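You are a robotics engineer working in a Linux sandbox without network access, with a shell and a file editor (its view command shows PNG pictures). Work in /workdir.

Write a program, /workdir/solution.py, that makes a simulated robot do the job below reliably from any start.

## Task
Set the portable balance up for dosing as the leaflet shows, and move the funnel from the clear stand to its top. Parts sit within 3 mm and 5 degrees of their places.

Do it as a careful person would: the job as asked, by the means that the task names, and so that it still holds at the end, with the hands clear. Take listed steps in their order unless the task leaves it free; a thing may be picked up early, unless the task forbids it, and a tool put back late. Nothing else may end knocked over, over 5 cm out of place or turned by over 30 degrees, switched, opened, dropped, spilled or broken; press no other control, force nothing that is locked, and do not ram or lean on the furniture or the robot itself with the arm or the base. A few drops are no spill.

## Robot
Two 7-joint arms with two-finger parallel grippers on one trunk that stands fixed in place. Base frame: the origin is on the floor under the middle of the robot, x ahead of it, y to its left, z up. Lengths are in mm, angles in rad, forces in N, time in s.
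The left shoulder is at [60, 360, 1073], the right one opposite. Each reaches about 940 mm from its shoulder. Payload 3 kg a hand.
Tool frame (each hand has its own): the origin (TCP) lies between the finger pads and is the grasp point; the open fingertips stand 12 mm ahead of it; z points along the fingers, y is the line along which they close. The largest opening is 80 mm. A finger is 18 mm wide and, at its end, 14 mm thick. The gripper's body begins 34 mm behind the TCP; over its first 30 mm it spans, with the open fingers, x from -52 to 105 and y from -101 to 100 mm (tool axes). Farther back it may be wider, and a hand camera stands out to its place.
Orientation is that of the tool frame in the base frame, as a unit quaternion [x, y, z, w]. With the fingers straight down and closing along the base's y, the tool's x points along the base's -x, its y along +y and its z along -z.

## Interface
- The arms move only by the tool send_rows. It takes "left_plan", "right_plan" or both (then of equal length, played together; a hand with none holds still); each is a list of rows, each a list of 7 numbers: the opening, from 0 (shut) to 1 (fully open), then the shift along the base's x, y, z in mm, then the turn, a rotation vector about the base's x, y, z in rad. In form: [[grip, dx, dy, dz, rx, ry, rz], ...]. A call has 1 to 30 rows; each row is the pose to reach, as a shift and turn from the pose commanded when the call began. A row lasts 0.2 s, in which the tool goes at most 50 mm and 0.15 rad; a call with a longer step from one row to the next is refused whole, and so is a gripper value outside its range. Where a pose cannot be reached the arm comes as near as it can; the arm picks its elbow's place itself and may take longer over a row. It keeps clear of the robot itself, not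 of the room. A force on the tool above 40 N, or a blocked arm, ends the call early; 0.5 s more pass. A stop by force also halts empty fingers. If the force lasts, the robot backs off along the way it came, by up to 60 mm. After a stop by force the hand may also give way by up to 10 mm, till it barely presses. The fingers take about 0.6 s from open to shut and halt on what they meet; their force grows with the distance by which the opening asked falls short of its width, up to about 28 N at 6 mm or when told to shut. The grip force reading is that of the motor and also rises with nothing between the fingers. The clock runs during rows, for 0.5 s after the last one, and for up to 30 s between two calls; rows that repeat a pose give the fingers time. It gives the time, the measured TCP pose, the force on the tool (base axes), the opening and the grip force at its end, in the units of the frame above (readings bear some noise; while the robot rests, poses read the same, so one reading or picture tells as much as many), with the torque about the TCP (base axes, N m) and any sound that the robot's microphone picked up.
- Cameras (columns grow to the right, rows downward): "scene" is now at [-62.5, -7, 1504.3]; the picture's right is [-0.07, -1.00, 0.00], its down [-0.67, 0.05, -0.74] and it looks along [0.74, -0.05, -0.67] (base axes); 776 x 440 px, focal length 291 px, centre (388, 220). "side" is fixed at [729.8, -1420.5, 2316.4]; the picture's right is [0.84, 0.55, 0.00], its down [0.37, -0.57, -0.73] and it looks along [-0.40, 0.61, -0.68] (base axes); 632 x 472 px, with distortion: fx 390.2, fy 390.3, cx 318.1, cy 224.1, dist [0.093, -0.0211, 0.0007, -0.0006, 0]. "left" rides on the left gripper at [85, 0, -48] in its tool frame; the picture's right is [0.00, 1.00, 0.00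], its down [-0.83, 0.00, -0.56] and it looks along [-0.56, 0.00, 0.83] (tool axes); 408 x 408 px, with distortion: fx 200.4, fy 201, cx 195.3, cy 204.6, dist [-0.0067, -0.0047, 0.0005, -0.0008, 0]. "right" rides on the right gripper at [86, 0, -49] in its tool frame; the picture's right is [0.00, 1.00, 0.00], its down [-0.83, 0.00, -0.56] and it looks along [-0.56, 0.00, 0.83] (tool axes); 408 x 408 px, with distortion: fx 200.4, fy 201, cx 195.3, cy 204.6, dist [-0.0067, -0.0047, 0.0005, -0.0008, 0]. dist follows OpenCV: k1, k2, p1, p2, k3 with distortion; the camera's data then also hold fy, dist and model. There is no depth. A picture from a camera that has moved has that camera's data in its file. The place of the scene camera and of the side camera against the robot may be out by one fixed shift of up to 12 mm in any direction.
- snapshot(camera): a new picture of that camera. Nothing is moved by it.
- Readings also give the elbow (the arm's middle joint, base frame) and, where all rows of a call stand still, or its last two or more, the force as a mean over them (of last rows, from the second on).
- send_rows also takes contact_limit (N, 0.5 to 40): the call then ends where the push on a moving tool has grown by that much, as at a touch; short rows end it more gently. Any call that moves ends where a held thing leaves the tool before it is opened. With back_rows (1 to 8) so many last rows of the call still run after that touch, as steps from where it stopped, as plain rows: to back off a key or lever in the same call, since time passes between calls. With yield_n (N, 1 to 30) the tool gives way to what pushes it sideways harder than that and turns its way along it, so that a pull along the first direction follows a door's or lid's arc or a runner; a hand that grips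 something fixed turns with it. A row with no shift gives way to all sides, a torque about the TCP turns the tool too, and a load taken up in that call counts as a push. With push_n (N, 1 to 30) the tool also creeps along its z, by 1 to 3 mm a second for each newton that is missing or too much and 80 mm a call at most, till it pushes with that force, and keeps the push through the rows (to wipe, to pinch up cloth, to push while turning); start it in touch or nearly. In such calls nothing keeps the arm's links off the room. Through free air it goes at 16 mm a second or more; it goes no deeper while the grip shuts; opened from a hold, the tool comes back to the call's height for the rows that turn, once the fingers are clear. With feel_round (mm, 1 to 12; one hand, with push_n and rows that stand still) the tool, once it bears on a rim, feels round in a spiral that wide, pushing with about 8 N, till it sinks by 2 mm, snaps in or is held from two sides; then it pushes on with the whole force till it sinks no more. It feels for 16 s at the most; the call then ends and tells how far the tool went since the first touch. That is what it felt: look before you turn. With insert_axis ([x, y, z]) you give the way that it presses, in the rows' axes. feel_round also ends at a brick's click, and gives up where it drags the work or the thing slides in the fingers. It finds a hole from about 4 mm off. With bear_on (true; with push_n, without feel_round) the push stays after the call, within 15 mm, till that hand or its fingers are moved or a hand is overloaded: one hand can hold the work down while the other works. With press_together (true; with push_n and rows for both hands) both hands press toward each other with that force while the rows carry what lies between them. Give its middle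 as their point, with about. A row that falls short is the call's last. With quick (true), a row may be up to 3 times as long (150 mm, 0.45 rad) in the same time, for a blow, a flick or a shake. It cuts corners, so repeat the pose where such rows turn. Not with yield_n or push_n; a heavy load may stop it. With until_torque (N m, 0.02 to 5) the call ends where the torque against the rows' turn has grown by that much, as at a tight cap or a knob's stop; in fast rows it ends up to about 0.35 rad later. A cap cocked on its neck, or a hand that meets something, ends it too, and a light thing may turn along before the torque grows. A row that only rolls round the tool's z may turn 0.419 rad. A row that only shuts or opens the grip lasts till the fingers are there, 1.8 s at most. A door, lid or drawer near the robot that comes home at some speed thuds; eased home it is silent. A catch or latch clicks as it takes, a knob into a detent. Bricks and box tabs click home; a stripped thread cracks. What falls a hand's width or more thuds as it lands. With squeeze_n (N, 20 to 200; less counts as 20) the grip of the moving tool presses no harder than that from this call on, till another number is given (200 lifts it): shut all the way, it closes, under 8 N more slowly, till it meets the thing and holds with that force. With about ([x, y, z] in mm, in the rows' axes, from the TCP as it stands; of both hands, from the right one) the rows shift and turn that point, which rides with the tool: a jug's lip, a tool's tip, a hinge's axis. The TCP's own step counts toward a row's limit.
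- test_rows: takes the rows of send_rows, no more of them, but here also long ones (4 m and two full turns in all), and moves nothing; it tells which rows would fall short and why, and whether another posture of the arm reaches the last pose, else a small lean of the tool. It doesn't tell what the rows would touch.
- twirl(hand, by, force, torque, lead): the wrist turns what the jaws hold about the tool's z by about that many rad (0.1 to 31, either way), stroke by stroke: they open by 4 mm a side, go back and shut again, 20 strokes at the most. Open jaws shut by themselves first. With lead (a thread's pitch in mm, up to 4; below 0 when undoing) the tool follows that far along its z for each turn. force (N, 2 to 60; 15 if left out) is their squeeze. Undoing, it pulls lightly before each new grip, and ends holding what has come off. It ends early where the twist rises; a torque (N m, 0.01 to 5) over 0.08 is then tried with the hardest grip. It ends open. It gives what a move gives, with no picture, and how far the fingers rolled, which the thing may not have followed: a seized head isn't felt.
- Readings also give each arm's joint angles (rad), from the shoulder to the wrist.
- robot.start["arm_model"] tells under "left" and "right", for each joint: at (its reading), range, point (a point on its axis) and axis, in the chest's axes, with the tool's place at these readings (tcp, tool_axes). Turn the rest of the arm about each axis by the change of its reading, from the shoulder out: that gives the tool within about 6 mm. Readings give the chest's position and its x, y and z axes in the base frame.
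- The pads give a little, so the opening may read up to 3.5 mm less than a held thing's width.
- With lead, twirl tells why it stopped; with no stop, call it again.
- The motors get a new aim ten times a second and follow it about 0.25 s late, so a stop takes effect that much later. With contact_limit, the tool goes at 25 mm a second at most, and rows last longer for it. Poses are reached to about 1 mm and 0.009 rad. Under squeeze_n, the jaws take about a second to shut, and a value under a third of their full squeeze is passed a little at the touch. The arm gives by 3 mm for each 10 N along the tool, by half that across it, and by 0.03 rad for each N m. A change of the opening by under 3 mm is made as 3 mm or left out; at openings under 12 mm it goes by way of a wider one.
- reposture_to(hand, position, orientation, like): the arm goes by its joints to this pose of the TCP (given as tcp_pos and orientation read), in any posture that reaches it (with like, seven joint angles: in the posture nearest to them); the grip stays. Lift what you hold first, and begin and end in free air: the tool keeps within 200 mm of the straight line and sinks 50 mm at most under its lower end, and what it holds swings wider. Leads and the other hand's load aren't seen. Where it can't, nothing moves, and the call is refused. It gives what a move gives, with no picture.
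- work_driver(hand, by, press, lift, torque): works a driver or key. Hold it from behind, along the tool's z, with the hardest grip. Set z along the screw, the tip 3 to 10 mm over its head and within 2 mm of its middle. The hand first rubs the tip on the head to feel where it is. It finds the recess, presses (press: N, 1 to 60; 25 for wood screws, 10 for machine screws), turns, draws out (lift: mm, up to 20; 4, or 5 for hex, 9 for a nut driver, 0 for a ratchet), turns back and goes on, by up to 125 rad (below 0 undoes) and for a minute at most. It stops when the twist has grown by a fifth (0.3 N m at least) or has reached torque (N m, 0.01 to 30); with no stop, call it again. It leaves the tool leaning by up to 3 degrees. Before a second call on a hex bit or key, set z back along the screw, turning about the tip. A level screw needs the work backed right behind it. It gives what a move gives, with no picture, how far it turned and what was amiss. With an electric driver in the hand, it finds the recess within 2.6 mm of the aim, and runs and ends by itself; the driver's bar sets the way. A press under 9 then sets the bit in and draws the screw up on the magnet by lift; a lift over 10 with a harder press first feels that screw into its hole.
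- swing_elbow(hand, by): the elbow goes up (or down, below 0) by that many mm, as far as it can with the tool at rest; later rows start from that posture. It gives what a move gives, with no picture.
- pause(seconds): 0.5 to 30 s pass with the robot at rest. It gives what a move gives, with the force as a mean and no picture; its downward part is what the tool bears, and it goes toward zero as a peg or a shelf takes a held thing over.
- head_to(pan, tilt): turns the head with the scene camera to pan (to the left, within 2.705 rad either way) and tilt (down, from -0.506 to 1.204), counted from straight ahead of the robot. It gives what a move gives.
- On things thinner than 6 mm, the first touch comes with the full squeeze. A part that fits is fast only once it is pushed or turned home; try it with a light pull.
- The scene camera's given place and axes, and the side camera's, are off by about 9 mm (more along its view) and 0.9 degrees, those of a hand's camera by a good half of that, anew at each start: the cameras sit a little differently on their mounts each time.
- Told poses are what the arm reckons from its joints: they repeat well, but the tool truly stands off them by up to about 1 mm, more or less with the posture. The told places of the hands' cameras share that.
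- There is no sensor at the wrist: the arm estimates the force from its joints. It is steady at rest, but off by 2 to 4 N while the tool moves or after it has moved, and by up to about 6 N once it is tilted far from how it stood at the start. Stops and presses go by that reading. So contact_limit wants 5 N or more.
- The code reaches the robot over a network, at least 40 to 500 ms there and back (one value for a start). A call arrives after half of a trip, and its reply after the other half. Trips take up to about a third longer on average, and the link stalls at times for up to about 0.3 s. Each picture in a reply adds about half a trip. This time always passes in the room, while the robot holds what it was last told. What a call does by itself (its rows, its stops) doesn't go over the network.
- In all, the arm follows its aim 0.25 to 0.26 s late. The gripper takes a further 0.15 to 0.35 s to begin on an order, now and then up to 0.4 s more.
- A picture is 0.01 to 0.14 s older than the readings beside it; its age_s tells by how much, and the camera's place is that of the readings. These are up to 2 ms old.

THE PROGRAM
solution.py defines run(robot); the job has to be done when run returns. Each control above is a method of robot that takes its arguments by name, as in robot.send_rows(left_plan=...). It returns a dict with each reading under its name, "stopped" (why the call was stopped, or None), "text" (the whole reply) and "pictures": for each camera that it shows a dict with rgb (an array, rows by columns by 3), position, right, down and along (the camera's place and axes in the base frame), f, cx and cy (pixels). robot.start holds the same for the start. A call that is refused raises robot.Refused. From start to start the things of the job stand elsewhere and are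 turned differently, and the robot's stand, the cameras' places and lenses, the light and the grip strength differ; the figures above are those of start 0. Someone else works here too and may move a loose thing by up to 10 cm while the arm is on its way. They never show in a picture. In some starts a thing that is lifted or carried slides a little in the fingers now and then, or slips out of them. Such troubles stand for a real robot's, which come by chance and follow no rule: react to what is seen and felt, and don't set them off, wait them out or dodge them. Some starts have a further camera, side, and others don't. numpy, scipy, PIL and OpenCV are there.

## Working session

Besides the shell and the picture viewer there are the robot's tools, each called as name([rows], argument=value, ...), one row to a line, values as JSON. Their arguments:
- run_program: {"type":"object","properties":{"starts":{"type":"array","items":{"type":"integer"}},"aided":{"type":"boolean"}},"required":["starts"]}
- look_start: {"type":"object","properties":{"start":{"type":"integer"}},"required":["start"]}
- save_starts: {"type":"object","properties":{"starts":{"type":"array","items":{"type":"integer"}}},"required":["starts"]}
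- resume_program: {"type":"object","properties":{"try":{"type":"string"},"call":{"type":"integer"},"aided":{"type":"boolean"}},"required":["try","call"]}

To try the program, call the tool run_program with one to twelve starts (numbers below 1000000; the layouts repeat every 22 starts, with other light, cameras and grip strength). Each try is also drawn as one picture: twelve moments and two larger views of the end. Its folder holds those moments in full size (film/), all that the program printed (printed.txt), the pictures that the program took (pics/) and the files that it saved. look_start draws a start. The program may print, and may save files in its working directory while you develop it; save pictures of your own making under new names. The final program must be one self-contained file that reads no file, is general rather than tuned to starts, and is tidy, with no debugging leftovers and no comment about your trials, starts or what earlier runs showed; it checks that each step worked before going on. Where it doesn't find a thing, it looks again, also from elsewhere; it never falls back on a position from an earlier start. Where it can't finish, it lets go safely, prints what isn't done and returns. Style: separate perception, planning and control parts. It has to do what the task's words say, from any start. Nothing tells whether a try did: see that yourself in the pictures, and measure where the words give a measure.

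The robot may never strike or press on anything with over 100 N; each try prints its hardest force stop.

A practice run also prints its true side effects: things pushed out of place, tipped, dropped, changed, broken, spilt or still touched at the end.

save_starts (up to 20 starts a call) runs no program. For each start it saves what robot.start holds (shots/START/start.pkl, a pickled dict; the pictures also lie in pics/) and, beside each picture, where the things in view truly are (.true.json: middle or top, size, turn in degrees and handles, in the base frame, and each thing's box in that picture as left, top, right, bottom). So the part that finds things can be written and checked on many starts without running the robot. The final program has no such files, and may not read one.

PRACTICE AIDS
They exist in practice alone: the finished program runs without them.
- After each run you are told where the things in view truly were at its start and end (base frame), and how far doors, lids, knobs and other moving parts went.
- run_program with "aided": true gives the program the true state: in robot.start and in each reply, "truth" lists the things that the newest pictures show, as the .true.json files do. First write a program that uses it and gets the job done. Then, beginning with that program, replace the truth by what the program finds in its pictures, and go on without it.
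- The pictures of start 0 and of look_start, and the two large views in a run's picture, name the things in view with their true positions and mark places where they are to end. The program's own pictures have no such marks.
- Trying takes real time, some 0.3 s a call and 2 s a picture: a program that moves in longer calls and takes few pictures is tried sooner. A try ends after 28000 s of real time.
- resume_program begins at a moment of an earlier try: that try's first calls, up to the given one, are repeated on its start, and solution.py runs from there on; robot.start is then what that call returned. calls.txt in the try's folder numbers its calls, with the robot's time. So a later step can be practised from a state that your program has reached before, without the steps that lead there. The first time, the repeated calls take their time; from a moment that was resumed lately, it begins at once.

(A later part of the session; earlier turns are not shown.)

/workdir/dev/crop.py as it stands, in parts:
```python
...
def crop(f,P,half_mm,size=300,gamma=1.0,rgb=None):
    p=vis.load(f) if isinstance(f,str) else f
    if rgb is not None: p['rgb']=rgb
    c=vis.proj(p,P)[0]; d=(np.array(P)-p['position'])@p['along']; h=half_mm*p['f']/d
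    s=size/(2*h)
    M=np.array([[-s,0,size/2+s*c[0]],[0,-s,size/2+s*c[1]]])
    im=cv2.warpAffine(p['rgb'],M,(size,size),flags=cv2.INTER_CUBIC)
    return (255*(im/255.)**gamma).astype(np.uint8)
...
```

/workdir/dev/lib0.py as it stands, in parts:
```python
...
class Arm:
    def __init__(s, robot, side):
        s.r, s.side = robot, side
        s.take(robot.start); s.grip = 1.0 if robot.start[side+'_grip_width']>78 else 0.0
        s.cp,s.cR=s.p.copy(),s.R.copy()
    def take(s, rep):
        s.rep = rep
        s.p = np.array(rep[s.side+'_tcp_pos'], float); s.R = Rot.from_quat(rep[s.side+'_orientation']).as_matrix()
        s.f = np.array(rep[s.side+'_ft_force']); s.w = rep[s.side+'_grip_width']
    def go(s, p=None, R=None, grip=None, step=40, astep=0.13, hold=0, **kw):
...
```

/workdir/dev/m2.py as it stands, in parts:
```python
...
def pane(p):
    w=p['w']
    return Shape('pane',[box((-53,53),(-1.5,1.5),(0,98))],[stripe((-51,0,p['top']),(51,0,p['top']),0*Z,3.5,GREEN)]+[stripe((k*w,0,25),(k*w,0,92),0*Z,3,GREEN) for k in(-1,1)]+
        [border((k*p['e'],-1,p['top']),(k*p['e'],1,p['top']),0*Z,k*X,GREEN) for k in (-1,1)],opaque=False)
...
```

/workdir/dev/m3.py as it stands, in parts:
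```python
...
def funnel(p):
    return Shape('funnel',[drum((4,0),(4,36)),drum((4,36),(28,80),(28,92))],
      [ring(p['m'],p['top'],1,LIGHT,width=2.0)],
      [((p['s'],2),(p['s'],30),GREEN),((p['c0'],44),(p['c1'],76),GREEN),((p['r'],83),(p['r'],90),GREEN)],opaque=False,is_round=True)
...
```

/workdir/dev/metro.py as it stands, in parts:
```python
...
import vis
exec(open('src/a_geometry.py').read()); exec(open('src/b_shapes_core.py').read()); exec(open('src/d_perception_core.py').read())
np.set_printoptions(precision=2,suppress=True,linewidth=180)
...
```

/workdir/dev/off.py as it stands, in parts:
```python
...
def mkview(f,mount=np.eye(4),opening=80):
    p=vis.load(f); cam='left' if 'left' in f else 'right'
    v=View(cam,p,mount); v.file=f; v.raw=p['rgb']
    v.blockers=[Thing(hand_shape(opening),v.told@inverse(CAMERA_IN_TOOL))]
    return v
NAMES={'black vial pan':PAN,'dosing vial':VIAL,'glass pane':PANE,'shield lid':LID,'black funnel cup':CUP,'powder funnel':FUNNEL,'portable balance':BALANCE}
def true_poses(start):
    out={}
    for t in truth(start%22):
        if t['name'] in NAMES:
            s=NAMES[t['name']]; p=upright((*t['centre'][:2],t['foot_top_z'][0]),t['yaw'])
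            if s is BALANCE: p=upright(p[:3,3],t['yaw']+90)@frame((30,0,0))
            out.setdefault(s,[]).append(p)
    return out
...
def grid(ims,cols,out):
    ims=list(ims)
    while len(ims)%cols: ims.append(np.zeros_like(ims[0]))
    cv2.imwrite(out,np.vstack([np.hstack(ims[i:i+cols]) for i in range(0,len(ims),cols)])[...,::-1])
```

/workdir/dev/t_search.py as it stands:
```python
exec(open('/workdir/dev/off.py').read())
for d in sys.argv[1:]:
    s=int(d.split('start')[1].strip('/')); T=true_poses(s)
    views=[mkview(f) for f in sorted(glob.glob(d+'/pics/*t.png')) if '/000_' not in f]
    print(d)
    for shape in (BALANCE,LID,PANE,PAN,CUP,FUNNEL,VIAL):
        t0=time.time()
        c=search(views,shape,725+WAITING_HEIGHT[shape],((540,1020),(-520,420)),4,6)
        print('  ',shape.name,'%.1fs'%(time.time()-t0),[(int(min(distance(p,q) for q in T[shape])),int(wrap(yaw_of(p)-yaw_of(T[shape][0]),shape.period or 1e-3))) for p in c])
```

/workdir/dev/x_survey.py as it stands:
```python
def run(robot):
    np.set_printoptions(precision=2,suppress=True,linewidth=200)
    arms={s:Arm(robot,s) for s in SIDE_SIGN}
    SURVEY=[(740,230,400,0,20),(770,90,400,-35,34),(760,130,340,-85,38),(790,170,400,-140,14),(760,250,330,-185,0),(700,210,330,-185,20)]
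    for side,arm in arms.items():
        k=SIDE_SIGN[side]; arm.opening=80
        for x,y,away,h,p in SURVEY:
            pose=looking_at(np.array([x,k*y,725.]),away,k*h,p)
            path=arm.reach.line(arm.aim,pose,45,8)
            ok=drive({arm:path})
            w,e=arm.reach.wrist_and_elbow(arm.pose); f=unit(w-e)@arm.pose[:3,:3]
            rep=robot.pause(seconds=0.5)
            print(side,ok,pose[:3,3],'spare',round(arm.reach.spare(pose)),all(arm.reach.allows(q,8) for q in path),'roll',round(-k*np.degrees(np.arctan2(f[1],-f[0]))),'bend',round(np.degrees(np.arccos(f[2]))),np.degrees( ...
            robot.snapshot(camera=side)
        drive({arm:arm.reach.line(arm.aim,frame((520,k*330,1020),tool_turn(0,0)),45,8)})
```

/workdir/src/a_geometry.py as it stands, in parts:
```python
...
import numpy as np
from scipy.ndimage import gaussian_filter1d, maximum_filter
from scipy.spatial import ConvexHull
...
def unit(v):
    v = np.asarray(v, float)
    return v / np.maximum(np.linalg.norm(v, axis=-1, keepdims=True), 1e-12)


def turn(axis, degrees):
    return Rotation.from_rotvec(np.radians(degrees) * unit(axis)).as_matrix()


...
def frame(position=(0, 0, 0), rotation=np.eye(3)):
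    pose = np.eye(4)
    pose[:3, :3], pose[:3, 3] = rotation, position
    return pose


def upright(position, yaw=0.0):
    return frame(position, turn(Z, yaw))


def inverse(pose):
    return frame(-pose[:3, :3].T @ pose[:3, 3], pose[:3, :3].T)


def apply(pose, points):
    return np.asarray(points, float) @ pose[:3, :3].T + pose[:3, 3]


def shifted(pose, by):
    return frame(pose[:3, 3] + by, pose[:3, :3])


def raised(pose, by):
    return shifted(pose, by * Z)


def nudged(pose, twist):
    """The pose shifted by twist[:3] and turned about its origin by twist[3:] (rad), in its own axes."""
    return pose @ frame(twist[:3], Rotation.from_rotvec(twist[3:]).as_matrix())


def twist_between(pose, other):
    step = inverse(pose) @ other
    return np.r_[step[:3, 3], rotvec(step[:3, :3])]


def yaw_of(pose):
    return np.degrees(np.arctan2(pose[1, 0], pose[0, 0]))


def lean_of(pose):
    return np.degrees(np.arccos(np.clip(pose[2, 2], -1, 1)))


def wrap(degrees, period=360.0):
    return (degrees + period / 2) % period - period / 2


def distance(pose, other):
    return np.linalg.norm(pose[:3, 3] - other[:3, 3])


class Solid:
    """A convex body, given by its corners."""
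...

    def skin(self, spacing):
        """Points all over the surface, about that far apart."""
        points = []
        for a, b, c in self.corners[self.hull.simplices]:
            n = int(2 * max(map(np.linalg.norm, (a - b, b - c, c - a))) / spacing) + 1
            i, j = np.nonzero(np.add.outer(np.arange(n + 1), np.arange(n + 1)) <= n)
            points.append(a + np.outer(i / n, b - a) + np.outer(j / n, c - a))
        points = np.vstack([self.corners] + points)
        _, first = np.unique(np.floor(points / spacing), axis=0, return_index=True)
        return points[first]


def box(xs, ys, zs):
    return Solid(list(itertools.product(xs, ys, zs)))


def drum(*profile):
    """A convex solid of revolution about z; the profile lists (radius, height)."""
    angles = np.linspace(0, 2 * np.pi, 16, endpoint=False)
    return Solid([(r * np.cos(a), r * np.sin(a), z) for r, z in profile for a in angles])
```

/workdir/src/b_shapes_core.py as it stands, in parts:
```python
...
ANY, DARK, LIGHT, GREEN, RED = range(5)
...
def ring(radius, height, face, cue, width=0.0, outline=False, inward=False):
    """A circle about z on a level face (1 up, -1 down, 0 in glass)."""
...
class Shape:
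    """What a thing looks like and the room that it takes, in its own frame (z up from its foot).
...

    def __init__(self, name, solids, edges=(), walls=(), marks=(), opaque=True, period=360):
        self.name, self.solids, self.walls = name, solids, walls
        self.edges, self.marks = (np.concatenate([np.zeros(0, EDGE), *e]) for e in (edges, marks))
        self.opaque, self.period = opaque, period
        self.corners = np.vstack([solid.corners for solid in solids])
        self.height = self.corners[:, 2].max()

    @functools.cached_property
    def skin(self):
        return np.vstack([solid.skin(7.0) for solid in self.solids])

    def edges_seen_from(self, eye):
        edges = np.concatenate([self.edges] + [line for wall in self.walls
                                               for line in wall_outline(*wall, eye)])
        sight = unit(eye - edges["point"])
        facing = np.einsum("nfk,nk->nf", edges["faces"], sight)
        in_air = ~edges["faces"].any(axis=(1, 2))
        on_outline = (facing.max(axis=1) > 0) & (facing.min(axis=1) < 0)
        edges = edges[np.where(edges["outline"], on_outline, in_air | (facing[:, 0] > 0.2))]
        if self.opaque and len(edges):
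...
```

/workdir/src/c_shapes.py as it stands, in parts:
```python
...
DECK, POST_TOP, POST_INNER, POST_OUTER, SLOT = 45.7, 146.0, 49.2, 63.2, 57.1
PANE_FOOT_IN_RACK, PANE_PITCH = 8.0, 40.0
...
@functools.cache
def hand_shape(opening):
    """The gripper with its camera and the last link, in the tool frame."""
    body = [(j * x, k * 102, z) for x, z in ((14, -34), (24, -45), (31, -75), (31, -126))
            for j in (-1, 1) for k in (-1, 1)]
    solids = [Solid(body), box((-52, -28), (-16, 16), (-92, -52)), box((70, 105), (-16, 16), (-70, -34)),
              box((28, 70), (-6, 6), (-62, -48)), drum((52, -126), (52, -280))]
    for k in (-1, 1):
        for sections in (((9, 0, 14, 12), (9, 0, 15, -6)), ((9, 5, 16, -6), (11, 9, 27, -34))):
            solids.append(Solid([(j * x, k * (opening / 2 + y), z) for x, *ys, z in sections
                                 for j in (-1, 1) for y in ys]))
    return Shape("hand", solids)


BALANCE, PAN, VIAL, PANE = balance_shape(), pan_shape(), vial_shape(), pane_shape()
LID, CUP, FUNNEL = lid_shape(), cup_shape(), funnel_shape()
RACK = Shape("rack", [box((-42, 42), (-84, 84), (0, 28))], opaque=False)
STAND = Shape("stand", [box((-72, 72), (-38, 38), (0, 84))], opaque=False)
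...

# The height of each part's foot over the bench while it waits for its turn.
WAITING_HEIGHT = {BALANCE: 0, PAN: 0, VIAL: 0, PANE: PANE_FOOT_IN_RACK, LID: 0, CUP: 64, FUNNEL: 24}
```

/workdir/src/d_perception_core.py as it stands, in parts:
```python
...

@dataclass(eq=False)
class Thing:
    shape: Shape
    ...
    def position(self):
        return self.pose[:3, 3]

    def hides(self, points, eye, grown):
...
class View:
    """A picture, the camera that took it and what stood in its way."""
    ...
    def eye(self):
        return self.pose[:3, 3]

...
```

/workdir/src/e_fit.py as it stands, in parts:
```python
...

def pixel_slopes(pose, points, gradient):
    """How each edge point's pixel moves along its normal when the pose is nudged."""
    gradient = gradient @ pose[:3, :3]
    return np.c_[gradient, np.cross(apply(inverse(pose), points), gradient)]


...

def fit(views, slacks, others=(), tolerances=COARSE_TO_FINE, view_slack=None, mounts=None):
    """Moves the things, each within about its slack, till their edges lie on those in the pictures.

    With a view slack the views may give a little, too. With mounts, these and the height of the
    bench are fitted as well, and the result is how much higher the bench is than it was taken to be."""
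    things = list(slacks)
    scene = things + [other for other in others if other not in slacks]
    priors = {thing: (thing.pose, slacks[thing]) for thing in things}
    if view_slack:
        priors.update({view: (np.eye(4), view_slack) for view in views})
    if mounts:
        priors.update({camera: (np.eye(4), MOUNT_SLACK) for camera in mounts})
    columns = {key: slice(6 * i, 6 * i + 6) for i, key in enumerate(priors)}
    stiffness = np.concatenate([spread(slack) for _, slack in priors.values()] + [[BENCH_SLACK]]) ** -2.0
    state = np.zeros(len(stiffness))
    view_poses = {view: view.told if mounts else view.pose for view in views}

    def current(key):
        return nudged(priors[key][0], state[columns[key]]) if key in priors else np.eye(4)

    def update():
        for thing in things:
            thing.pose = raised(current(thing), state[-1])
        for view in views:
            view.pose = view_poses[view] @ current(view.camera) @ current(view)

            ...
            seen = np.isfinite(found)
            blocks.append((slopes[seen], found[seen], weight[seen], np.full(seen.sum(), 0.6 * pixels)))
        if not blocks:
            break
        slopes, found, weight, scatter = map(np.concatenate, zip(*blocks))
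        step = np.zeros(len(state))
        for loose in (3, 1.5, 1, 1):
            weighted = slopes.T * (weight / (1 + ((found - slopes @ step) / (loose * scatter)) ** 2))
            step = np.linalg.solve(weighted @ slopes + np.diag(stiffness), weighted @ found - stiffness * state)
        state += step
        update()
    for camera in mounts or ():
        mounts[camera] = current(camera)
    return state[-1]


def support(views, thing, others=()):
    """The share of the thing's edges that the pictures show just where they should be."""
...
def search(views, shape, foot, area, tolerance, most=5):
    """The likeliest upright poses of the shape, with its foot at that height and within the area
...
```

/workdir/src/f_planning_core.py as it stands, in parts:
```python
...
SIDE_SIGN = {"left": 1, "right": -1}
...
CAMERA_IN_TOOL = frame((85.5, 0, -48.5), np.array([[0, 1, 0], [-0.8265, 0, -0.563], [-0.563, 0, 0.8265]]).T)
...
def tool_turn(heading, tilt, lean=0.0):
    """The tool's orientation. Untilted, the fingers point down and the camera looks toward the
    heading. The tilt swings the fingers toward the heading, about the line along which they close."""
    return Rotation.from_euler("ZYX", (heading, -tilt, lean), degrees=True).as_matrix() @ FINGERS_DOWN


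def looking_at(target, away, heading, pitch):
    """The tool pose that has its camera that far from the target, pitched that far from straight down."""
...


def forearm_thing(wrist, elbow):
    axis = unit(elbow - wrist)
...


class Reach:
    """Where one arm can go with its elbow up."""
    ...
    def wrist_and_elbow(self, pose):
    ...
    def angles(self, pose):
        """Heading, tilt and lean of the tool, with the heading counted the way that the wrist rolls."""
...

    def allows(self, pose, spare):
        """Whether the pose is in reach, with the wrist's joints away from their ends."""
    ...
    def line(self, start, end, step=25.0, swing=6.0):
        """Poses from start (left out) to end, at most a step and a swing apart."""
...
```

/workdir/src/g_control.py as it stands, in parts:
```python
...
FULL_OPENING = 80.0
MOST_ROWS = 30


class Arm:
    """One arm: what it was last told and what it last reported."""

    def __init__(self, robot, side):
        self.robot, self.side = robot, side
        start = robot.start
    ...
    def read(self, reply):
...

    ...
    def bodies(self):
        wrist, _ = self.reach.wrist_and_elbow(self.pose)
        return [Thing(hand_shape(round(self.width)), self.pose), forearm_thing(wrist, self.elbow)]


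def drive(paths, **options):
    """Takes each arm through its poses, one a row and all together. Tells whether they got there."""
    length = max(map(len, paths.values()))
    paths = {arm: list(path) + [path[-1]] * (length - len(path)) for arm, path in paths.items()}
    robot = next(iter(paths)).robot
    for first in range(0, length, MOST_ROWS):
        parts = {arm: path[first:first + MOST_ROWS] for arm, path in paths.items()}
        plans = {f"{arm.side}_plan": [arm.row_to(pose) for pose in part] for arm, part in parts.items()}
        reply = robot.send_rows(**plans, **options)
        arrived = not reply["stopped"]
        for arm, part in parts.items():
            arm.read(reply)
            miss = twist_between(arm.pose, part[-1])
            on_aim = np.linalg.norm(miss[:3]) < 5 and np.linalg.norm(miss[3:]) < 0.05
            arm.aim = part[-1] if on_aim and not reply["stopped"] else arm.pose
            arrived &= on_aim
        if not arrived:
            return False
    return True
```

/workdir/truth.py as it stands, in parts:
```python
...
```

```bash
cd /workdir && python3 - <<'E'
s=open('src/c_shapes.py').read()
s=s.replace('''def hand_shape(opening):
    """The gripper with its camera and the last link, in the tool frame."""''','''def hand_shape(opening, whole=True):
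    """The gripper in the tool frame: whole, or only those parts that its own camera can see."""''')
s=s.replace('''    solids = [Solid(body), box((-52, -28), (-16, 16), (-92, -52)), box((70, 105), (-16, 16), (-70, -34)),
              box((28, 70), (-6, 6), (-62, -48)), drum((52, -126), (52, -280))]
''','''    solids = [Solid(body)]
    if whole:
        solids += [box((-52, -28), (-16, 16), (-92, -52)), box((70, 105), (-16, 16), (-70, -34)),
                   box((28, 70), (-6, 6), (-62, -48)), drum((52, -126), (52, -280))]
''')
open('src/c_shapes.py','w').write(s)
E
sed -i 's/hand_shape(opening),v.told/hand_shape(opening,False),v.told/' dev/off.py; python3 dev/t_search.py runs/009_start{0,1,2,3}
```

```text
runs/009_start0
   balance 1.8s [(2, 0), (309, 92), (254, -84), (348, 88), (126, -87), (206, -80)]
   lid 0.5s [(3, -1), (117, -1), (122, -1), (123, -1), (122, -1), (274, 7)]
   pane 1.0s [(3, -1), (2, -1), (5, 3), (2, -1), (49, 83), (74, -57)]
   pan 0.4s [(4, 0), (381, 0), (337, 0), (326, 0), (453, 0), (444, 0)]
   cup 0.4s [(3, 0), (76, 0), (274, 0), (452, 0), (540, 0), (455, 0)]
   funnel 0.4s [(2, 0), (506, 0), (520, 0), (486, 0), (472, 0), (521, 0)]
   vial 0.4s [(493, 0), (409, 0), (500, 0), (547, 0), (436, 0), (541, 0)]
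runs/009_start1
   balance 1.7s [(2, 0), (226, -80), (285, -172), (257, 104), (178, -80), (236, -96)]
   lid 0.6s [(1, 1), (117, 1), (117, -1), (119, -1), (121, -1), (332, 9)]
   pane 0.9s [(1, 1), (2, 1), (4, 1), (4, 1), (58, -11), (32, -43)]
   pan 0.3s [(2, 0), (428, 0), (133, 0), (253, 0), (119, 0), (278, 0)]
   cup 0.3s [(8, 0), (283, 0), (413, 0), (498, 0), (219, 0), (451, 0)]
   funnel 0.3s [(4, 0), (524, 0), (544, 0), (576, 0), (501, 0), (527, 0)]
   vial 0.3s [(3, 0), (397, 0), (546, 0), (573, 0), (562, 0), (213, 0)]
runs/009_start2
   balance 1.6s [(7, 0), (182, -91), (212, 88), (248, 80), (254, -87), (311, 92)]
   lid 0.6s [(3, -2), (117, -2), (117, -2), (123, -2), (103, 26), (110, -16)]
   pane 0.9s [(5, -2), (5, -2), (1, -2), (3, -2), (45, 58), (69, 50)]
   pan 0.4s [(3, 0), (495, 0), (333, 0), (191, 0), (169, 0), (318, 0)]
   cup 0.3s [(4, 0), (217, 0), (339, 0), (65, 0), (196, 0), (269, 0)]
   funnel 0.3s [(1, 0), (619, 0), (605, 0), (577, 0), (570, 0), (575, 0)]
   vial 0.3s [(3, 0), (320, 0), (478, 0), (269, 0), (532, 0), (580, 0)]
runs/009_start3
   balance 1.5s [(4, 0), (257, -84), (302, 128), (286, 84), (254, -144), (232, -87)]
   lid 0.5s [(3, 3), (118, -1), (115, -1), (115, 3), (121, -1), (94, 39)]
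   pane 0.9s [(3, -1), (2, -1), (5, -1), (1, -1), (49, 7), (35, -49)]
   pan 0.4s [(3, 0), (505, 0), (384, 0), (383, 0), (227, 0), (189, 0)]
   cup 0.3s [(4, 0), (502, 0), (249, 0), (76, 0), (533, 0), (587, 0)]
   funnel 0.4s [(602, 0), (2, 0), (632, 0), (625, 0), (576, 0), (244, 0)]
   vial 0.3s [(604, 0), (534, 0), (337, 0), (518, 0), (637, 0), (305, 0)]
```

```bash
cd /workdir && cat > dev/t_cal.py <<'E'
exec(open('/workdir/dev/off.py').read())
AREA=((540,1000),(-520,420))
def calibrate(d,verbose=True):
    s=int(d.split('start')[1].strip('/')); T=true_poses(s)
    views=[mkview(f) for f in sorted(glob.glob(d+'/pics/*t.png')) if '/000_' not in f][:12]
    things=[]
    for shape,n in ((BALANCE,1),(LID,1),(PANE,4),(PAN,1),(CUP,1)):
        things+=[Thing(shape,p) for p in search(views,shape,725+WAITING_HEIGHT[shape],AREA,4,n)]
    mounts={'left':np.eye(4),'right':np.eye(4)}
    t0=time.time()
    dz=fit(views,{t:ON_BENCH for t in things},tolerances=(8,6,4,3,2,1.5,1,1),view_slack=VIEW_SLACK,mounts=mounts)
    if verbose:
        print(d,'dz %.1f'%dz,'%.1fs'%(time.time()-t0),*[(twist_between(np.eye(4),m)*[1,1,1,57,57,57]).round(1) for m in mounts.values()])
        print('   ',*[f"{t.shape.name}{min(((t.position-q[:3,3])[:2].round(1) for q in T[t.shape]),key=np.linalg.norm)}{support(views,t,things):.2f}" for t in things])
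    return views,things,T,dz
if __name__=='__main__':
    import crop; ims=[]
    for d in sys.argv[1:]:
        views,things,T,dz=calibrate(d)
        for v in views[6:]:
            ims.append(crop.crop(v.file,T[VIAL][0][:3,3]+28*Z,60,200))
    grid(ims,6,'v/a.png')
E
python3 dev/t_cal.py runs/009_start{0,1,2,3}
```

```text
runs/009_start0 dz -0.1 2.4s [  1.1  -3.6 -13.4   0.5  -0.4  -0.2] [ 2.5 -0.  -3.2 -0.4  0.3 -0.5]
    balance[0.9 0.7]0.81 lid[0.6 1. ]0.88 pane[0.1 1.5]0.63 pane[0.1 1.4]0.61 pane[0.1 1.5]0.60 pane[0.3 1.4]0.54 pan[0.2 0.6]0.89 cup[1.5 0.7]0.88
runs/009_start1 dz 0.9 2.4s [ 1.9  6.4 -7.6  0.2  0.2  0. ] [ 1.3  2.4  3.4  0.1  0.3 -0.3]
    balance[-0.5 -1. ]0.81 lid[ 0.4 -1.1]0.90 pane[-0.2 -0.5]0.57 pane[0.5 0.2]0.61 pane[ 0.3 -0.3]0.57 pane[-0.1 -0.8]0.53 pan[-0.7 -0.4]0.88 cup[-0.5 -1. ]0.90
runs/009_start2 dz 0.7 2.1s [ 3.3 -4.5  4.4 -0.2  0.2 -0.7] [ 2.3  3.4 -6.4  0.2 -0.7  0.3]
    balance[ 0.  -1.7]0.84 lid[ 1.6 -1.6]0.92 pane[ 0.4 -1.1]0.55 pane[ 0.2 -1.3]0.54 pane[ 1.3 -0.4]0.64 pane[ 0.8 -1.4]0.57 pan[-1.  -1.7]0.92 cup[-0.3 -2. ]0.93
runs/009_start3 dz 1.9 2.0s [ 1.7  5.4 -8.5 -0.2  0.3  0.5] [ 3.7  1.7  3.9  0.  -0.1  0.3]
    balance[-0.4 -1.8]0.84 lid[ 0.8 -1.1]0.94 pane[-0.4 -0.6]0.53 pane[ 0.8 -0.6]0.67 pane[ 0.9 -0.6]0.63 pane[-0.4 -0.7]0.57 pan[-1.7 -1.3]0.93 cup[-0.9 -2.4]0.94
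```

View /workdir/v/a.png

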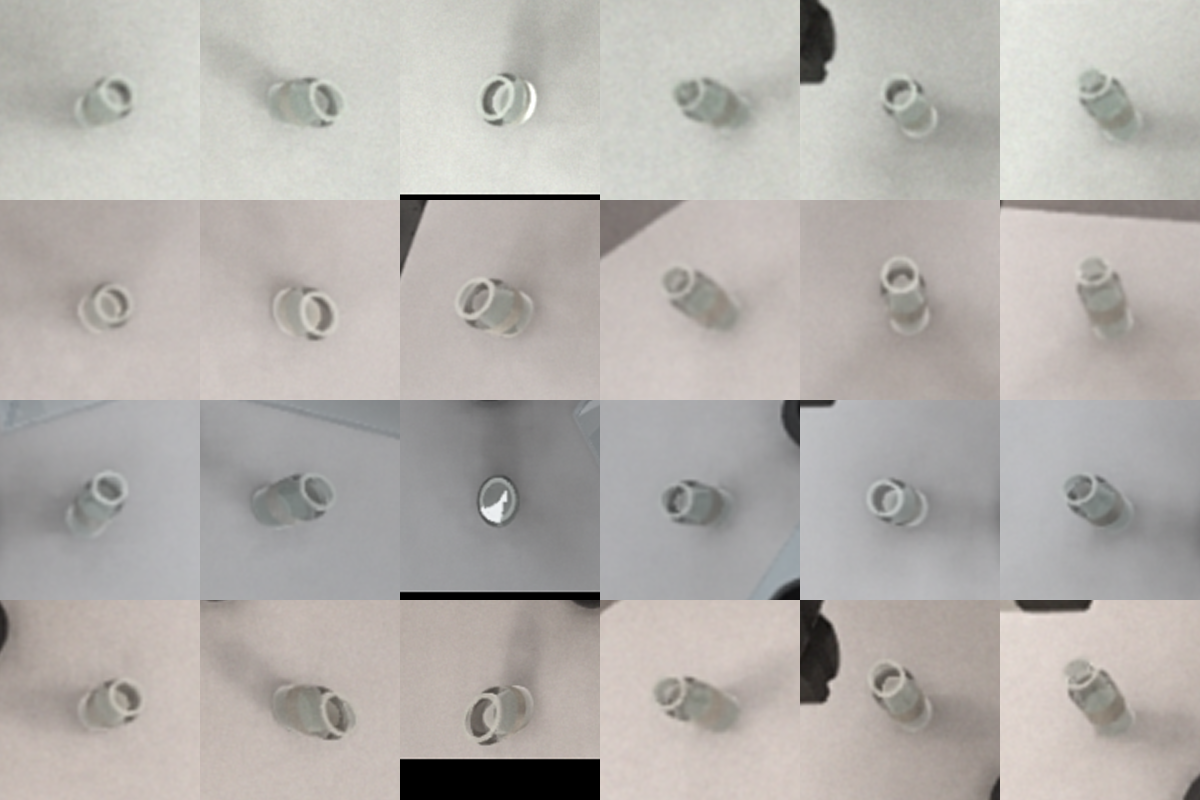

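```bash
cd /workdir && cat > dev/t_vial.py <<'E'
exec(open('/workdir/dev/t_cal.py').read().split("if __name__")[0])
rim=VIAL.marks
opts={'rim':rim,'rim+g':np.concatenate([rim,ring(11.5,42,1,GREEN)]),'rim+d':np.concatenate([rim,ring(11.5,42,1,DARK)]),'all':np.concatenate([rim,ring(11.5,42,1,GREEN),ring(11.5,41,1,DARK)])}
for d in sys.argv[1:]:
    views,things,T,dz=calibrate(d,False); print(d)
    for name,m in list(opts.items())+[('funnel',None)]:
        shape=VIAL if m is not None else FUNNEL
        if m is not None: VIAL.marks=m
        out=[]
        for p in search(views,shape,725+dz+WAITING_HEIGHT[shape],AREA,1,5):
            t=Thing(shape,p); fit(views,{t:(2,2,.05,.01,.01,.01)},things,(2,1,1))
            out.append('%d:%.2f'%(distance(t.pose,T[shape][0]),support(views,t,things)))
        print('  ',name,*out)
E
python3 dev/t_vial.py runs/009_start{0,1,2,3}
```

```text
runs/009_start0
   rim 1:0.44 500:0.08 543:0.09 536:0.10 301:0.13
   rim+g 317:0.19 1:0.44 525:0.06 579:0.07 484:0.10
   rim+d 235:0.19 312:0.22 343:0.18 1:0.44 325:0.12
   all 317:0.18 1:0.44 287:0.15 235:0.19 489:0.11
   funnel 1:0.60 484:0.09 481:0.12 482:0.11 517:0.11
runs/009_start1
   rim 2:0.44 548:0.11 556:0.17 494:0.11 605:0.14
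   rim+g 286:0.19 258:0.15 2:0.44 591:0.12 502:0.10
   rim+d 218:0.20 294:0.19 545:0.13 316:0.15 373:0.16
   all 286:0.17 545:0.13 257:0.15 218:0.20 2:0.44
   funnel 2:0.70 521:0.12 543:0.11 503:0.11 494:0.10
runs/009_start2
   rim 2:0.54 584:0.09 591:0.16 634:0.12 644:0.13
   rim+g 322:0.21 294:0.16 2:0.54 644:0.13 632:0.14
   rim+d 291:0.22 229:0.22 338:0.18 363:0.17 326:0.14
   all 323:0.20 294:0.15 581:0.11 2:0.54 229:0.22
   funnel 2:0.61 619:0.08 586:0.11 599:0.09 580:0.10
runs/009_start3
   rim 594:0.13 520:0.18 599:0.18 579:0.13 2:0.45
   rim+g 331:0.20 305:0.18 536:0.12 539:0.09 437:0.09
   rim+d 254:0.19 331:0.24 588:0.13 358:0.18 402:0.18
   all 333:0.18 304:0.17 590:0.17 2:0.45 254:0.19
   funnel 2:0.61 585:0.12 594:0.09 621:0.11 210:0.09
```

```bash
cd /workdir && python3 - <<'E'
s=open('src/a_geometry.py').read()
s=s.replace('''    def skin(self, spacing):
        """Points all over the surface, about that far apart."""
        points = []
''','''    @functools.cached_property
    def skin(self):
        """Points all over the surface."""
        spacing, points = np.clip(self.radius / 14, 5, 14), []
''').replace("from scipy.ndimage","from scipy.linalg import block_diag\nfrom scipy.ndimage")
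open('src/a_geometry.py','w').write(s)
s=open('src/b_shapes_core.py').read()
s=s.replace('''    @functools.cached_property
    def skin(self):
        return np.vstack([solid.skin(7.0) for solid in self.solids])

''','').replace('''        self.height = self.corners[:, 2].max()
''','''        self.height = self.corners[:, 2].max()
        self.centres = np.array([solid.centre for solid in solids])
        self.radii = np.array([solid.radius for solid in solids])
''')
open('src/b_shapes_core.py','w').write(s)
s=open('src/e_fit.py').read()
s=s[s.index('def pixel_slopes'):]
head='''

def slack(shift, turn_by, pivot=np.eye(4)):
    """How far a pose may be off: shifts along and turns about the axes of a pivot in the thing's own
    frame. The result is the covariance of the thing's twist."""
    axes = pivot[:3, :3]
    lever = np.block([[axes, np.cross(pivot[:3, 3], axes.T).T], [0 * axes, axes]])
    spread = lever * np.r_[np.broadcast_to(shift, 3), np.radians(np.broadcast_to(turn_by, 3))]
    return spread @ spread.T


ON_BENCH = slack((8, 8, 0.05), (0.01, 0.01, 8))
VIEW_SLACK = slack(0.6, 0.1)
MOUNT_SLACK = slack((5, 5, 8), 0.6)
BENCH_SLACK = 15.0
COARSE_TO_FINE = (6, 4, 2.5, 1.5, 1, 0.5)


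'''
s=head+s
s=s.replace("view_slack=None, mounts=None","loose_views=False, mounts=None")
s=s.replace("With a view slack the views may give a little, too.","Loose views may give a little, too.")
s=s.replace('''    if view_slack:
        priors.update({view: (np.eye(4), view_slack) for view in views})''','''    if loose_views:
        priors.update({view: (np.eye(4), VIEW_SLACK) for view in views})''')
s=s.replace("stiffness = np.concatenate([spread(slack) for _, slack in priors.values()] + [[BENCH_SLACK]]) ** -2.0","stiffness = block_diag(*[np.linalg.inv(given) for _, given in priors.values()], BENCH_SLACK ** -2)")
s=s.replace("weighted @ slopes + np.diag(stiffness), weighted @ found - stiffness * state","weighted @ slopes + stiffness, weighted @ found - stiffness @ state")
open('src/e_fit.py','w').write(s)
s=open('src/c_shapes.py').read()
s=s[:s.index("# The height of each part's foot")]
s+='''BENCH = Shape("bench", [box((450, 1400), (-1200, 1200), (-200, 0))], opaque=False)
BACK_OF_BENCH = Shape("back of the bench", [box((1020, 1400), (-1200, 1200), (0, 400))], opaque=False)

# The height of each thing's foot over the bench while it waits for its turn.
WAITING_HEIGHT = {BALANCE: 0, PAN: 0, VIAL: 0, PANE: PANE_FOOT_IN_RACK, LID: 0, CUP: 64, FUNNEL: 24}


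@dataclass(frozen=True)
class Seat:
    """A part's place on its holder. It enters from straight above, over the given depth."""
    name: str
    part: Shape
    holder: Shape
    pose: np.ndarray
    depth: float


SEATS = [Seat("the pan on the spindle", PAN, BALANCE, upright((0, 0, 47)), 12),
         Seat("the vial in the pan", VIAL, PAN, upright((0, 0, 13)), 13),
         *[Seat(f"the {name} pane in its slots", PANE, BALANCE,
                upright((0, 0, DECK), yaw) @ upright((SLOT, 0, 0), 90), POST_TOP - DECK)
           for name, yaw in (("back", 0), ("right", -90), ("front", 180), ("left", 90))],
         Seat("the lid on the posts", LID, BALANCE, upright((0, 0, 138)), 8),
         Seat("the cup in the lid's collar", CUP, LID, upright((0, 0, 9.5)), 20),
         Seat("the funnel in the cup", FUNNEL, CUP, upright((0, 0, -30)), 72)]


'''
s=s.replace('@dataclass(frozen=True)\nclass Seat','@dataclass(eq=False)\nclass Seat')
open('src/c_shapes.py','w').write(s)
E
sed -i 's/view_slack=VIEW_SLACK/loose_views=True/' dev/t_cal.py
cat > src/e_scene.py <<'E'
USUAL_BENCH_HEIGHT = 725.0
WORK_AREA = ((540, 1010), (-520, 420))
HOW_MANY = {BALANCE: 1, LID: 1, PANE: 4, PAN: 1, CUP: 1, FUNNEL: 1, VIAL: 1}
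# The support that a thing needs to count as seen; glass shows fewer of its edges.
ENOUGH_SUPPORT = {BALANCE: 0.45, LID: 0.5, PANE: 0.35, PAN: 0.5, CUP: 0.5, FUNNEL: 0.3, VIAL: 0.28}


class Scene:
    """What is known of the bench and the things on it, and of how the cameras sit on the hands."""

    def __init__(self):
        self.bench = USUAL_BENCH_HEIGHT
        self.mounts = {"left": np.eye(4), "right": np.eye(4)}
        self.waiting = {shape: [] for shape in HOW_MANY}
        self.seated = {}
        self.stores = {}

    @property
    def balance(self):
        return self.waiting[BALANCE][0]

    @property
    def things(self):
        return [*itertools.chain(*self.waiting.values()), *self.seated.values()]

    def obstacles(self, *left_out):
        furniture = [Thing(shape, frame(self.bench * Z)) for shape in (BENCH, BACK_OF_BENCH)]
        return [thing for thing in self.things if thing not in left_out] + furniture + list(self.stores.values())

    def holder_of(self, seat):
        return next(thing for thing in (self.balance, *self.seated.values()) if thing.shape is seat.holder)

    def place_of(self, seat):
        return self.holder_of(seat).pose @ seat.pose

    def missing(self):
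        return [shape for shape, count in HOW_MANY.items() if len(self.waiting[shape]) < count]

    def calibrate(self, views):
        """Fits the cameras' mounts and the bench's height to the things that are easy to see."""
        for view in views:
            view.pose = view.told @ self.mounts[view.camera]
        plain = [Thing(shape, pose) for shape in (BALANCE, LID, PANE, PAN, CUP) for pose in
                 search(views, shape, self.bench + WAITING_HEIGHT[shape], WORK_AREA, 4, HOW_MANY[shape])]
        for tolerances in ((8, 6, 4, 3, 2), (2, 1.5, 1, 1)):
            self.bench += fit(views, dict.fromkeys(plain, ON_BENCH), (), tolerances, True, self.mounts)
            plain = [thing for thing in plain if self.is_seen(views, thing, plain)]

    def is_seen(self, views, thing, others=None):
        return support(views, thing, others or self.things) >= ENOUGH_SUPPORT[thing.shape]

    def seek(self, views, shape, count):
        """Searches the whole work area for that many waiting things of the shape."""
        others = [thing for thing in self.things if thing not in self.waiting[shape]]
        found = [Thing(shape, pose) for pose in
                 search(views, shape, self.bench + WAITING_HEIGHT[shape], WORK_AREA, 1.5, count + 7)]
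        for thing in found:
            fit(views, {thing: ON_BENCH}, others, (4, 2.5, 1.5, 1, 0.5))
        rated = sorted(((support(views, thing, others), i) for i, thing in enumerate(found)), reverse=True)
        kept = []
        for rating, i in rated:
            apart = all(distance(found[i].pose, thing.pose) > PANE_PITCH / 2 for thing in kept)
            if rating >= ENOUGH_SUPPORT[shape] and apart:
                kept.append(found[i])
        if len(kept) < count:
            return False
        if shape is BALANCE and self.waiting[BALANCE]:
            self.move_balance(kept[0].pose)
        else:
            self.waiting[shape] = kept[:count]
        self.place_stores()
        return True

    def confirm(self, views, thing):
        """Refines a waiting thing's pose, if the views show it about where it was."""
        trial = Thing(thing.shape, thing.pose)
        others = [other for other in self.things if other is not thing]
        fit(views, {trial: ON_BENCH}, others)
        if distance(trial.pose, thing.pose) > 8 or not self.is_seen(views, trial, others):
            return False
        if thing is self.balance:
            self.move_balance(trial.pose)
        thing.pose = trial.pose
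        return True

    def move_balance(self, pose):
        step = pose @ inverse(self.balance.pose)
        for thing in (self.balance, *self.seated.values()):
            thing.pose = step @ thing.pose

    def place_stores(self):
        """Infers the rack from the panes in it, and the stand from the cup and the funnel."""
        panes, pair = self.waiting[PANE], self.waiting[CUP] + self.waiting[FUNNEL]
        if len(panes) == HOW_MANY[PANE]:
            x, y, _ = np.mean([pane.position for pane in panes], axis=0)
            self.stores[RACK] = Thing(RACK, upright((x, y, self.bench), yaw_of(panes[0].pose)))
        if len(pair) == 2:
            (x, y, _), line = (pair[0].position + pair[1].position) / 2, pair[0].position - pair[1].position
            self.stores[STAND] = Thing(STAND, upright((x, y, self.bench), np.degrees(np.arctan2(line[1], line[0]))))

    def measure_held(self, views, load, tool, seat):
        """Fits the held part together with its holder, so that the errors common to both drop out."""
        part, holder = load.thing, self.holder_of(seat)
        part.pose = tool @ load.in_hand
        slacks = {self.balance: slack((1.5, 1.5, 0.3), (0.1, 0.1, 1)),
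                  part: slack((3, 0.8, 3), (0.7, 4, 0.7), inverse(load.in_hand))}
        slacks.setdefault(holder, slack((1.5, 1.5, 0.7), (0.2, 0.2, 1)))
        before = self.balance.pose
        fit(views, slacks, self.things, loose_views=True)
        self.balance.pose = upright((*self.balance.position[:2], before[2, 3]), yaw_of(self.balance.pose))
        load.in_hand = inverse(tool) @ part.pose
        return self.is_seen(views, part) and self.is_seen(views, holder)

    def measure_seated(self, views, part, seat):
        """How far a part that was let go lies from its seat, in mm and degrees; None if it isn't there."""
        part.pose = nearest_like(part.shape, self.place_of(seat), part.pose)
        middle = frame(part.shape.height / 2 * Z)
        fit(views, {self.balance: slack((1.5, 1.5, 0.05), (0.01, 0.01, 1)), part: slack(3, 3, middle)},
            self.things, loose_views=True)
        if not self.is_seen(views, part):
            return None
        miss = twist_between(nearest_like(part.shape, self.place_of(seat), part.pose) @ middle, part.pose @ middle)
        return np.linalg.norm(miss[:3]), np.degrees(np.linalg.norm(miss[3:]))


def nearest_like(shape, place, pose):
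    """Of the poses in which the shape fills the place alike, the one that is turned most like the pose."""
    relative = place[:3, :3].T @ pose[:3, :3]
    spin = np.degrees(np.arctan2(relative[1, 0] - relative[0, 1], relative[0, 0] + relative[1, 1]))
    return place @ upright((0, 0, 0), spin - wrap(spin, shape.period) if shape.period else spin)


E
cat > src/f_planning_more.py <<'E'
FULL_OPENING = 80.0
SPARE_REACH = 10.0
SAFE_GAP = 15.0
ARM_GAP = 60.0
CRUISING_HEIGHT = 165.0


@dataclass
class Load:
    """A held thing and its pose in the tool frame."""
    thing: Thing
    in_hand: np.ndarray


def clearance(movers, obstacles, enough):
    """The least gap between the movers and the obstacles, as far as it is under what is enough."""
    least = enough
    for mover, obstacle in itertools.product(movers, obstacles):
        relative = inverse(obstacle.pose) @ mover.pose
        centres = apply(relative, mover.shape.centres)
        for solid in obstacle.shape.solids:
            for i in np.flatnonzero(solid.gap(centres) - mover.shape.radii < least):
                least = min(least, solid.gap(apply(relative, mover.shape.solids[i].skin)).min())
    return least


def arm_bodies(reach, pose, opening, load=None):
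    bodies = [Thing(hand_shape(round(opening)), pose), forearm_thing(*reach.wrist_and_elbow(pose))]
    return bodies + ([Thing(load.thing.shape, pose @ load.in_hand)] if load else [])


def plan_path(reach, start, end, opening, load, obstacles, other_arm, step, swing):
    """A clear way between two poses: straight, or else higher up and nearer to the shoulder."""
    def gaps(pose):
        bodies = arm_bodies(reach, pose, opening, load)
        return np.array([clearance(bodies, obstacles, SAFE_GAP), clearance(bodies, other_arm, ARM_GAP)])

    def via(pose, height, pull):
        back = unit((reach.shoulder - pose[:3, 3]) * (1, 1, 0))
        return shifted(pose, pull * back + (height - pose[2, 3]) * Z)

    needed = np.minimum(gaps(start), gaps(end)) - 2
    ways = [[]]
    for lift, pull in sorted(itertools.product((0, 40, 90, 150), (0, 40, 90, 160)), key=sum):
        height = max(start[2, 3], end[2, 3]) + lift
        ways.append([via(start, height, 0), via(start, height, pull), via(end, height, pull), via(end, height, 0)])
        ways.append(ways[-1][1:3])
    for vias in ways:
        stops = [start, *vias, end]
        path = [pose for a, b in zip(stops, stops[1:]) if not np.allclose(a, b)
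                for pose in reach.line(a, b, step, swing)] or [end]
        if (all(reach.allows(pose, SPARE_REACH / 2) for pose in path[2:])
                and all((gaps(pose) >= needed).all() for pose in path)):
            return path
    return None


@dataclass(frozen=True)
class Grip:
    """How a part is held: its width between the pads, the opening to come and go with, the height
    on the part that the fingertips go down to, and the places along the part that may be used."""
    width: float
    opening: float
    tips: float
    offsets: tuple = (0,)

    def tool_pose(self, spin, tilt, offset):
        rotation = tool_turn(0, tilt)
        pads = self.tips + 8.5 * np.cos(np.radians(tilt)) + 9 * abs(np.sin(np.radians(tilt)))
        return upright((0, 0, 0), spin) @ frame(offset * X + pads * Z - 3.5 * rotation[:, 2], rotation)


GRIPS = {PAN: Grip(33, 52, 15.5), VIAL: Grip(24.5, 44, 20), PANE: Grip(3, 20, 80, (0, 12, -12, 24, -24)),
         LID: Grip(49, 70, 15.5, (0, 4, -4)), CUP: Grip(48, 66, 23), FUNNEL: Grip(55, 72, 77)}


@dataclass
class Transfer:
    """A way to move one part to its seat: the grasp is the tool's pose on the part, and the source and
    the goal are the part's poses, turned in one of the ways in which it looks the same."""
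    cost: float
    part: Thing
    grasp: np.ndarray
    source: np.ndarray
    goal: np.ndarray


def station_cost(reach, pose, top, opening, obstacles):
    """How awkward it is to come straight down to the pose from the top height; inf if it can't be done."""
    high = raised(pose, max(top - pose[2, 3], 0))
    spare = min(reach.spare(pose), reach.spare(high))
    if spare < SPARE_REACH or not (reach.allows(pose, 0) and reach.allows(high, 0)):
        return np.inf
    gap = 12.0
    for height in np.arange(pose[2, 3], high[2, 3], 35.0):
        hand, forearm = arm_bodies(reach, raised(pose, height - pose[2, 3]), opening)
        gap = min(clearance([hand], obstacles, gap), clearance([forearm], obstacles, gap + 8) - 8)
        if gap < 3:
            return np.inf
    return (max(35 - spare, 0) / 15) ** 2 + ((12 - gap) / 5) ** 2 + abs(reach.angles(pose)[0]) / 300


def plan_transfer(reach, part, place, obstacles, bench, best_yet=np.inf):
    """The least awkward transfer of the part to the place, or None."""
    shape, grip = part.shape, GRIPS[part.shape]
    alike = [upright((0, 0, 0), yaw) for yaw in np.arange(0, 360, shape.period or 15)]
    spins = np.arange(0, 90, 15) if shape is LID else (0,)
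    ways = [((tilt / 25) ** 2 + abs(offset) / max(1, *grip.offsets), spin, tilt, offset)
            for spin in spins for tilt in range(-50, 51, 5) for offset in grip.offsets]
    best = None
    for cost, *way in sorted(ways):
        grasp, ends = grip.tool_pose(*way), []
        for pose in (place, part.pose):
            if cost >= best_yet:
                break
            top = max(bench + CRUISING_HEIGHT, pose[2, 3] + 50) + grasp[2, 3]
            own = arm_bodies(reach, pose @ grasp, grip.opening)[:1]
            if clearance(own, [Thing(shape, pose)], 2) < 2:
                break
            costs = [station_cost(reach, pose @ turned @ grasp, top, grip.opening, obstacles) for turned in alike]
            cost += min(costs)
            ends.append(pose @ alike[np.argmin(costs)])
        if len(ends) == 2 and cost < best_yet:
            best_yet, best = cost, Transfer(cost, part, grasp, ends[1], ends[0])
    return best


def plan_view(reach, target, wish, sights, obstacles, other_arm, shun=None):
    """A tool pose from which the camera sees the sights about the target. The wish gives the distance,
    heading and pitch; headings along the one to shun are avoided."""
    def oddness(away, heading, pitch):
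        odd = ((away - wish[0]) / 70) ** 2 + (wrap(heading - wish[1]) / 45) ** 2 + ((pitch - wish[2]) / 12) ** 2
        return odd + (0 if shun is None else max(40 - abs(wrap(heading - shun, 180)), 0) / 10)

    choices = itertools.product(wish[0] + np.arange(0, 161, 40), wish[1] + np.arange(-180, 180, 15),
                                np.clip(wish[2] + np.arange(-20, 21, 10), 0, 70))
    best, least = None, np.inf
    for odd, choice in sorted((oddness(*choice), choice) for choice in choices):
        pose = looking_at(target, *choice)
        if odd >= least:
            break
        if not reach.allows(pose, 2 * SPARE_REACH):
            continue
        bodies = arm_bodies(reach, pose, FULL_OPENING)
        if clearance(bodies, obstacles, 35) < 35 or clearance(bodies, other_arm, ARM_GAP) < ARM_GAP:
            continue
        eye = (pose @ CAMERA_IN_TOOL)[:3, 3]
        hidden = np.any([thing.hides(sights, eye, -1) for thing in obstacles + other_arm if thing.shape.opaque], axis=0)
        if odd + 6 * hidden.mean() < least:
            best, least = pose, odd + 6 * hidden.mean()
    return best


MOST_BALANCE_SHIFT, MOST_BALANCE_TURN = 43.0, 20.0
AMPLE_REACH = 28.0
BALANCE_MIDDLE = np.array([-30.0, 0, 0])


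def pane_reach(reach, balance):
    """The reach that the arm has to spare at the farthest pane, with the balance in that pose."""
    grasps = [GRIPS[PANE].tool_pose(spin, tilt, -24) for spin in (0, 180) for tilt in (20, 30)]
    return min(max(reach.spare(balance @ seat.pose @ grasp) for grasp in grasps)
               for seat in SEATS if seat.part is PANE)


def sliding(start, end, step):
    """Upright poses from start (left out) to end."""
    swing = wrap(yaw_of(end) - yaw_of(start))
    n = int((distance(start, end) + abs(swing)) / step) + 1
    return [upright(start[:3, 3] + k * (end - start)[:3, 3], yaw_of(start) + k * swing)
            for k in np.arange(1, n + 1) / n]


def plan_balance_move(reach, balance, home, obstacles):
    """A pose near the balance's home that it can slide to, and that brings all its slots into reach."""
    options = []
    for shift, bearing, swing in itertools.product(np.linspace(0, MOST_BALANCE_SHIFT, 8), range(0, 360, 10),
                                                   np.linspace(-1, 1, 17) * MOST_BALANCE_TURN):
        pose = upright(home[:3, 3] + turn(Z, bearing) @ (shift * X), yaw_of(home) + swing)
        middle_shift = np.linalg.norm(apply(pose, BALANCE_MIDDLE) - apply(home, BALANCE_MIDDLE))
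        if middle_shift <= MOST_BALANCE_SHIFT and (pose - home)[:2, 3] @ (reach.shoulder - home[:3, 3])[:2] >= 0:
            options.append((min(pane_reach(reach, pose), AMPLE_REACH) - shift / 50 - abs(swing) / 10, pose))
    needed = min(clearance([balance], obstacles, 9) - 1, 8)
    for _, pose in sorted(options, key=lambda option: -option[0]):
        if all(clearance([Thing(BALANCE, step)], obstacles, needed) >= needed
               for step in sliding(balance.pose, pose, 10)[::-1]):
            return pose
    return balance.pose


def post_grasp(sign, tilt):
    """The tool's pose on the balance for holding the front post on the left (1) or the right (-1)."""
    middle = (POST_INNER + POST_OUTER) / 2
    return frame((-middle, sign * middle, POST_TOP - 13), tool_turn(-sign * 90, tilt))


E
sed -i '/^FULL_OPENING = 80.0$/d' src/g_control.py
python3 - <<'E'
s=open('/workdir/src/g_control.py').read()
s=s.replace('''MOST_ROWS = 30

''','''MOST_ROWS = 30
GENTLE_CONTACT = 7.0


class Trouble(Exception):
    """A step went wrong."""

''')
s=s.replace('''        return [Thing(hand_shape(round(self.width)), self.pose), forearm_thing(wrist, self.elbow)]
''','''        return [Thing(hand_shape(round(self.width)), self.pose), forearm_thing(wrist, self.elbow)]

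    def move_straight(self, pose, step=15.0, **options):
        """Moves along a line, easing in and out."""
        path = self.reach.line(self.aim, pose, step, step / 4)
        ease_in = self.reach.line(self.aim, path[0], step / 2, step / 8)[:-1]
        return drive({self: ease_in + path + path[-1:]}, **options)

    def settle(self, pose):
        """Takes out what is left between the measured pose and the one that is wanted."""
        for _ in range(3):
            miss = twist_between(self.pose, pose)
            if np.linalg.norm(miss[:3]) < 0.35 and np.degrees(np.linalg.norm(miss[3:])) < 0.25:
                break
            if not self.move_straight(nudged(self.aim, miss), 3.0):
                return False
        return True

    def lower(self, by, step, limit=GENTLE_CONTACT):
        """Goes straight down till it meets something. Gives how much of the way is left."""
        goal = self.pose[2, 3] - by
        self.move_straight(raised(self.aim, -by), step, contact_limit=limit)
        return self.pose[2, 3] - goal

    def set_opening(self, opening):
        self.opening = float(np.clip(opening, 0, FULL_OPENING))
        return drive({self: [self.aim] * 3})
''')
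open('/workdir/src/g_control.py','w').write(s)
E
cat > src/h_job.py <<'E'
# ======================================================================================
# The job
# ======================================================================================

# Each look of a survey: the point aimed at (x, and y toward the arm's own side), the distance, the
# heading (toward that side) and the pitch.
SURVEYS = (((740, 230, 400, 0, 20), (770, 90, 400, -35, 34), (760, 130, 340, -85, 38),
            (790, 170, 400, -140, 14), (780, 260, 330, -185, 4), (690, 210, 330, -185, 22)),
           ((680, 330, 300, -180, 10), (860, 320, 360, -10, 40), (860, 130, 380, -25, 42), (660, 80, 340, -40, 20)))
HOVER_GAP = 6.0
ATTEMPTS = 4


class Job:
    def __init__(self, robot):
        self.robot = robot
        self.arms = [Arm(robot, side) for side in SIDE_SIGN]
        self.scene = Scene()
        self.balance_home = None

    def partner(self, arm):
        return self.arms[1 - self.arms.index(arm)]

    # ---- moving and looking

    def look(self, arm):
        picture = self.robot.snapshot(camera=arm.side)["pictures"][arm.side]
        blockers = [Thing(hand_shape(round(arm.width), False), arm.pose), *self.partner(arm).bodies()]
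        return View(arm.side, picture, self.scene.mounts[arm.side], blockers)

    def travel(self, arm, pose):
        pace = (28, 6) if arm.load else (42, 7.5)
        path = plan_path(arm.reach, arm.aim, pose, max(arm.width, arm.opening), arm.load, self.scene.obstacles(),
                         self.partner(arm).bodies(), *pace)
        if path is None:
            raise Trouble(f"no clear way for the {arm.side} arm")
        if not drive({arm: path + path[-1:]}):
            raise Trouble(f"the {arm.side} arm was stopped on its way")

    def park(self, arm):
        self.travel(arm, frame((500, arm.reach.sign * 330, self.scene.bench + 300), tool_turn(0, 0)))

    def survey(self, arm, looks):
        views, sign = [], arm.reach.sign
        arm.opening = FULL_OPENING
        for x, y, away, heading, pitch in looks:
            self.travel(arm, looking_at(np.array([x, sign * y, self.scene.bench]), away, sign * heading, pitch))
            views.append(self.look(arm))
        self.park(arm)
        return views

    def find_everything(self):
        views = []
        for looks in SURVEYS:
            for arm in self.arms:
                views += self.survey(arm, looks)
            self.scene.calibrate(views)
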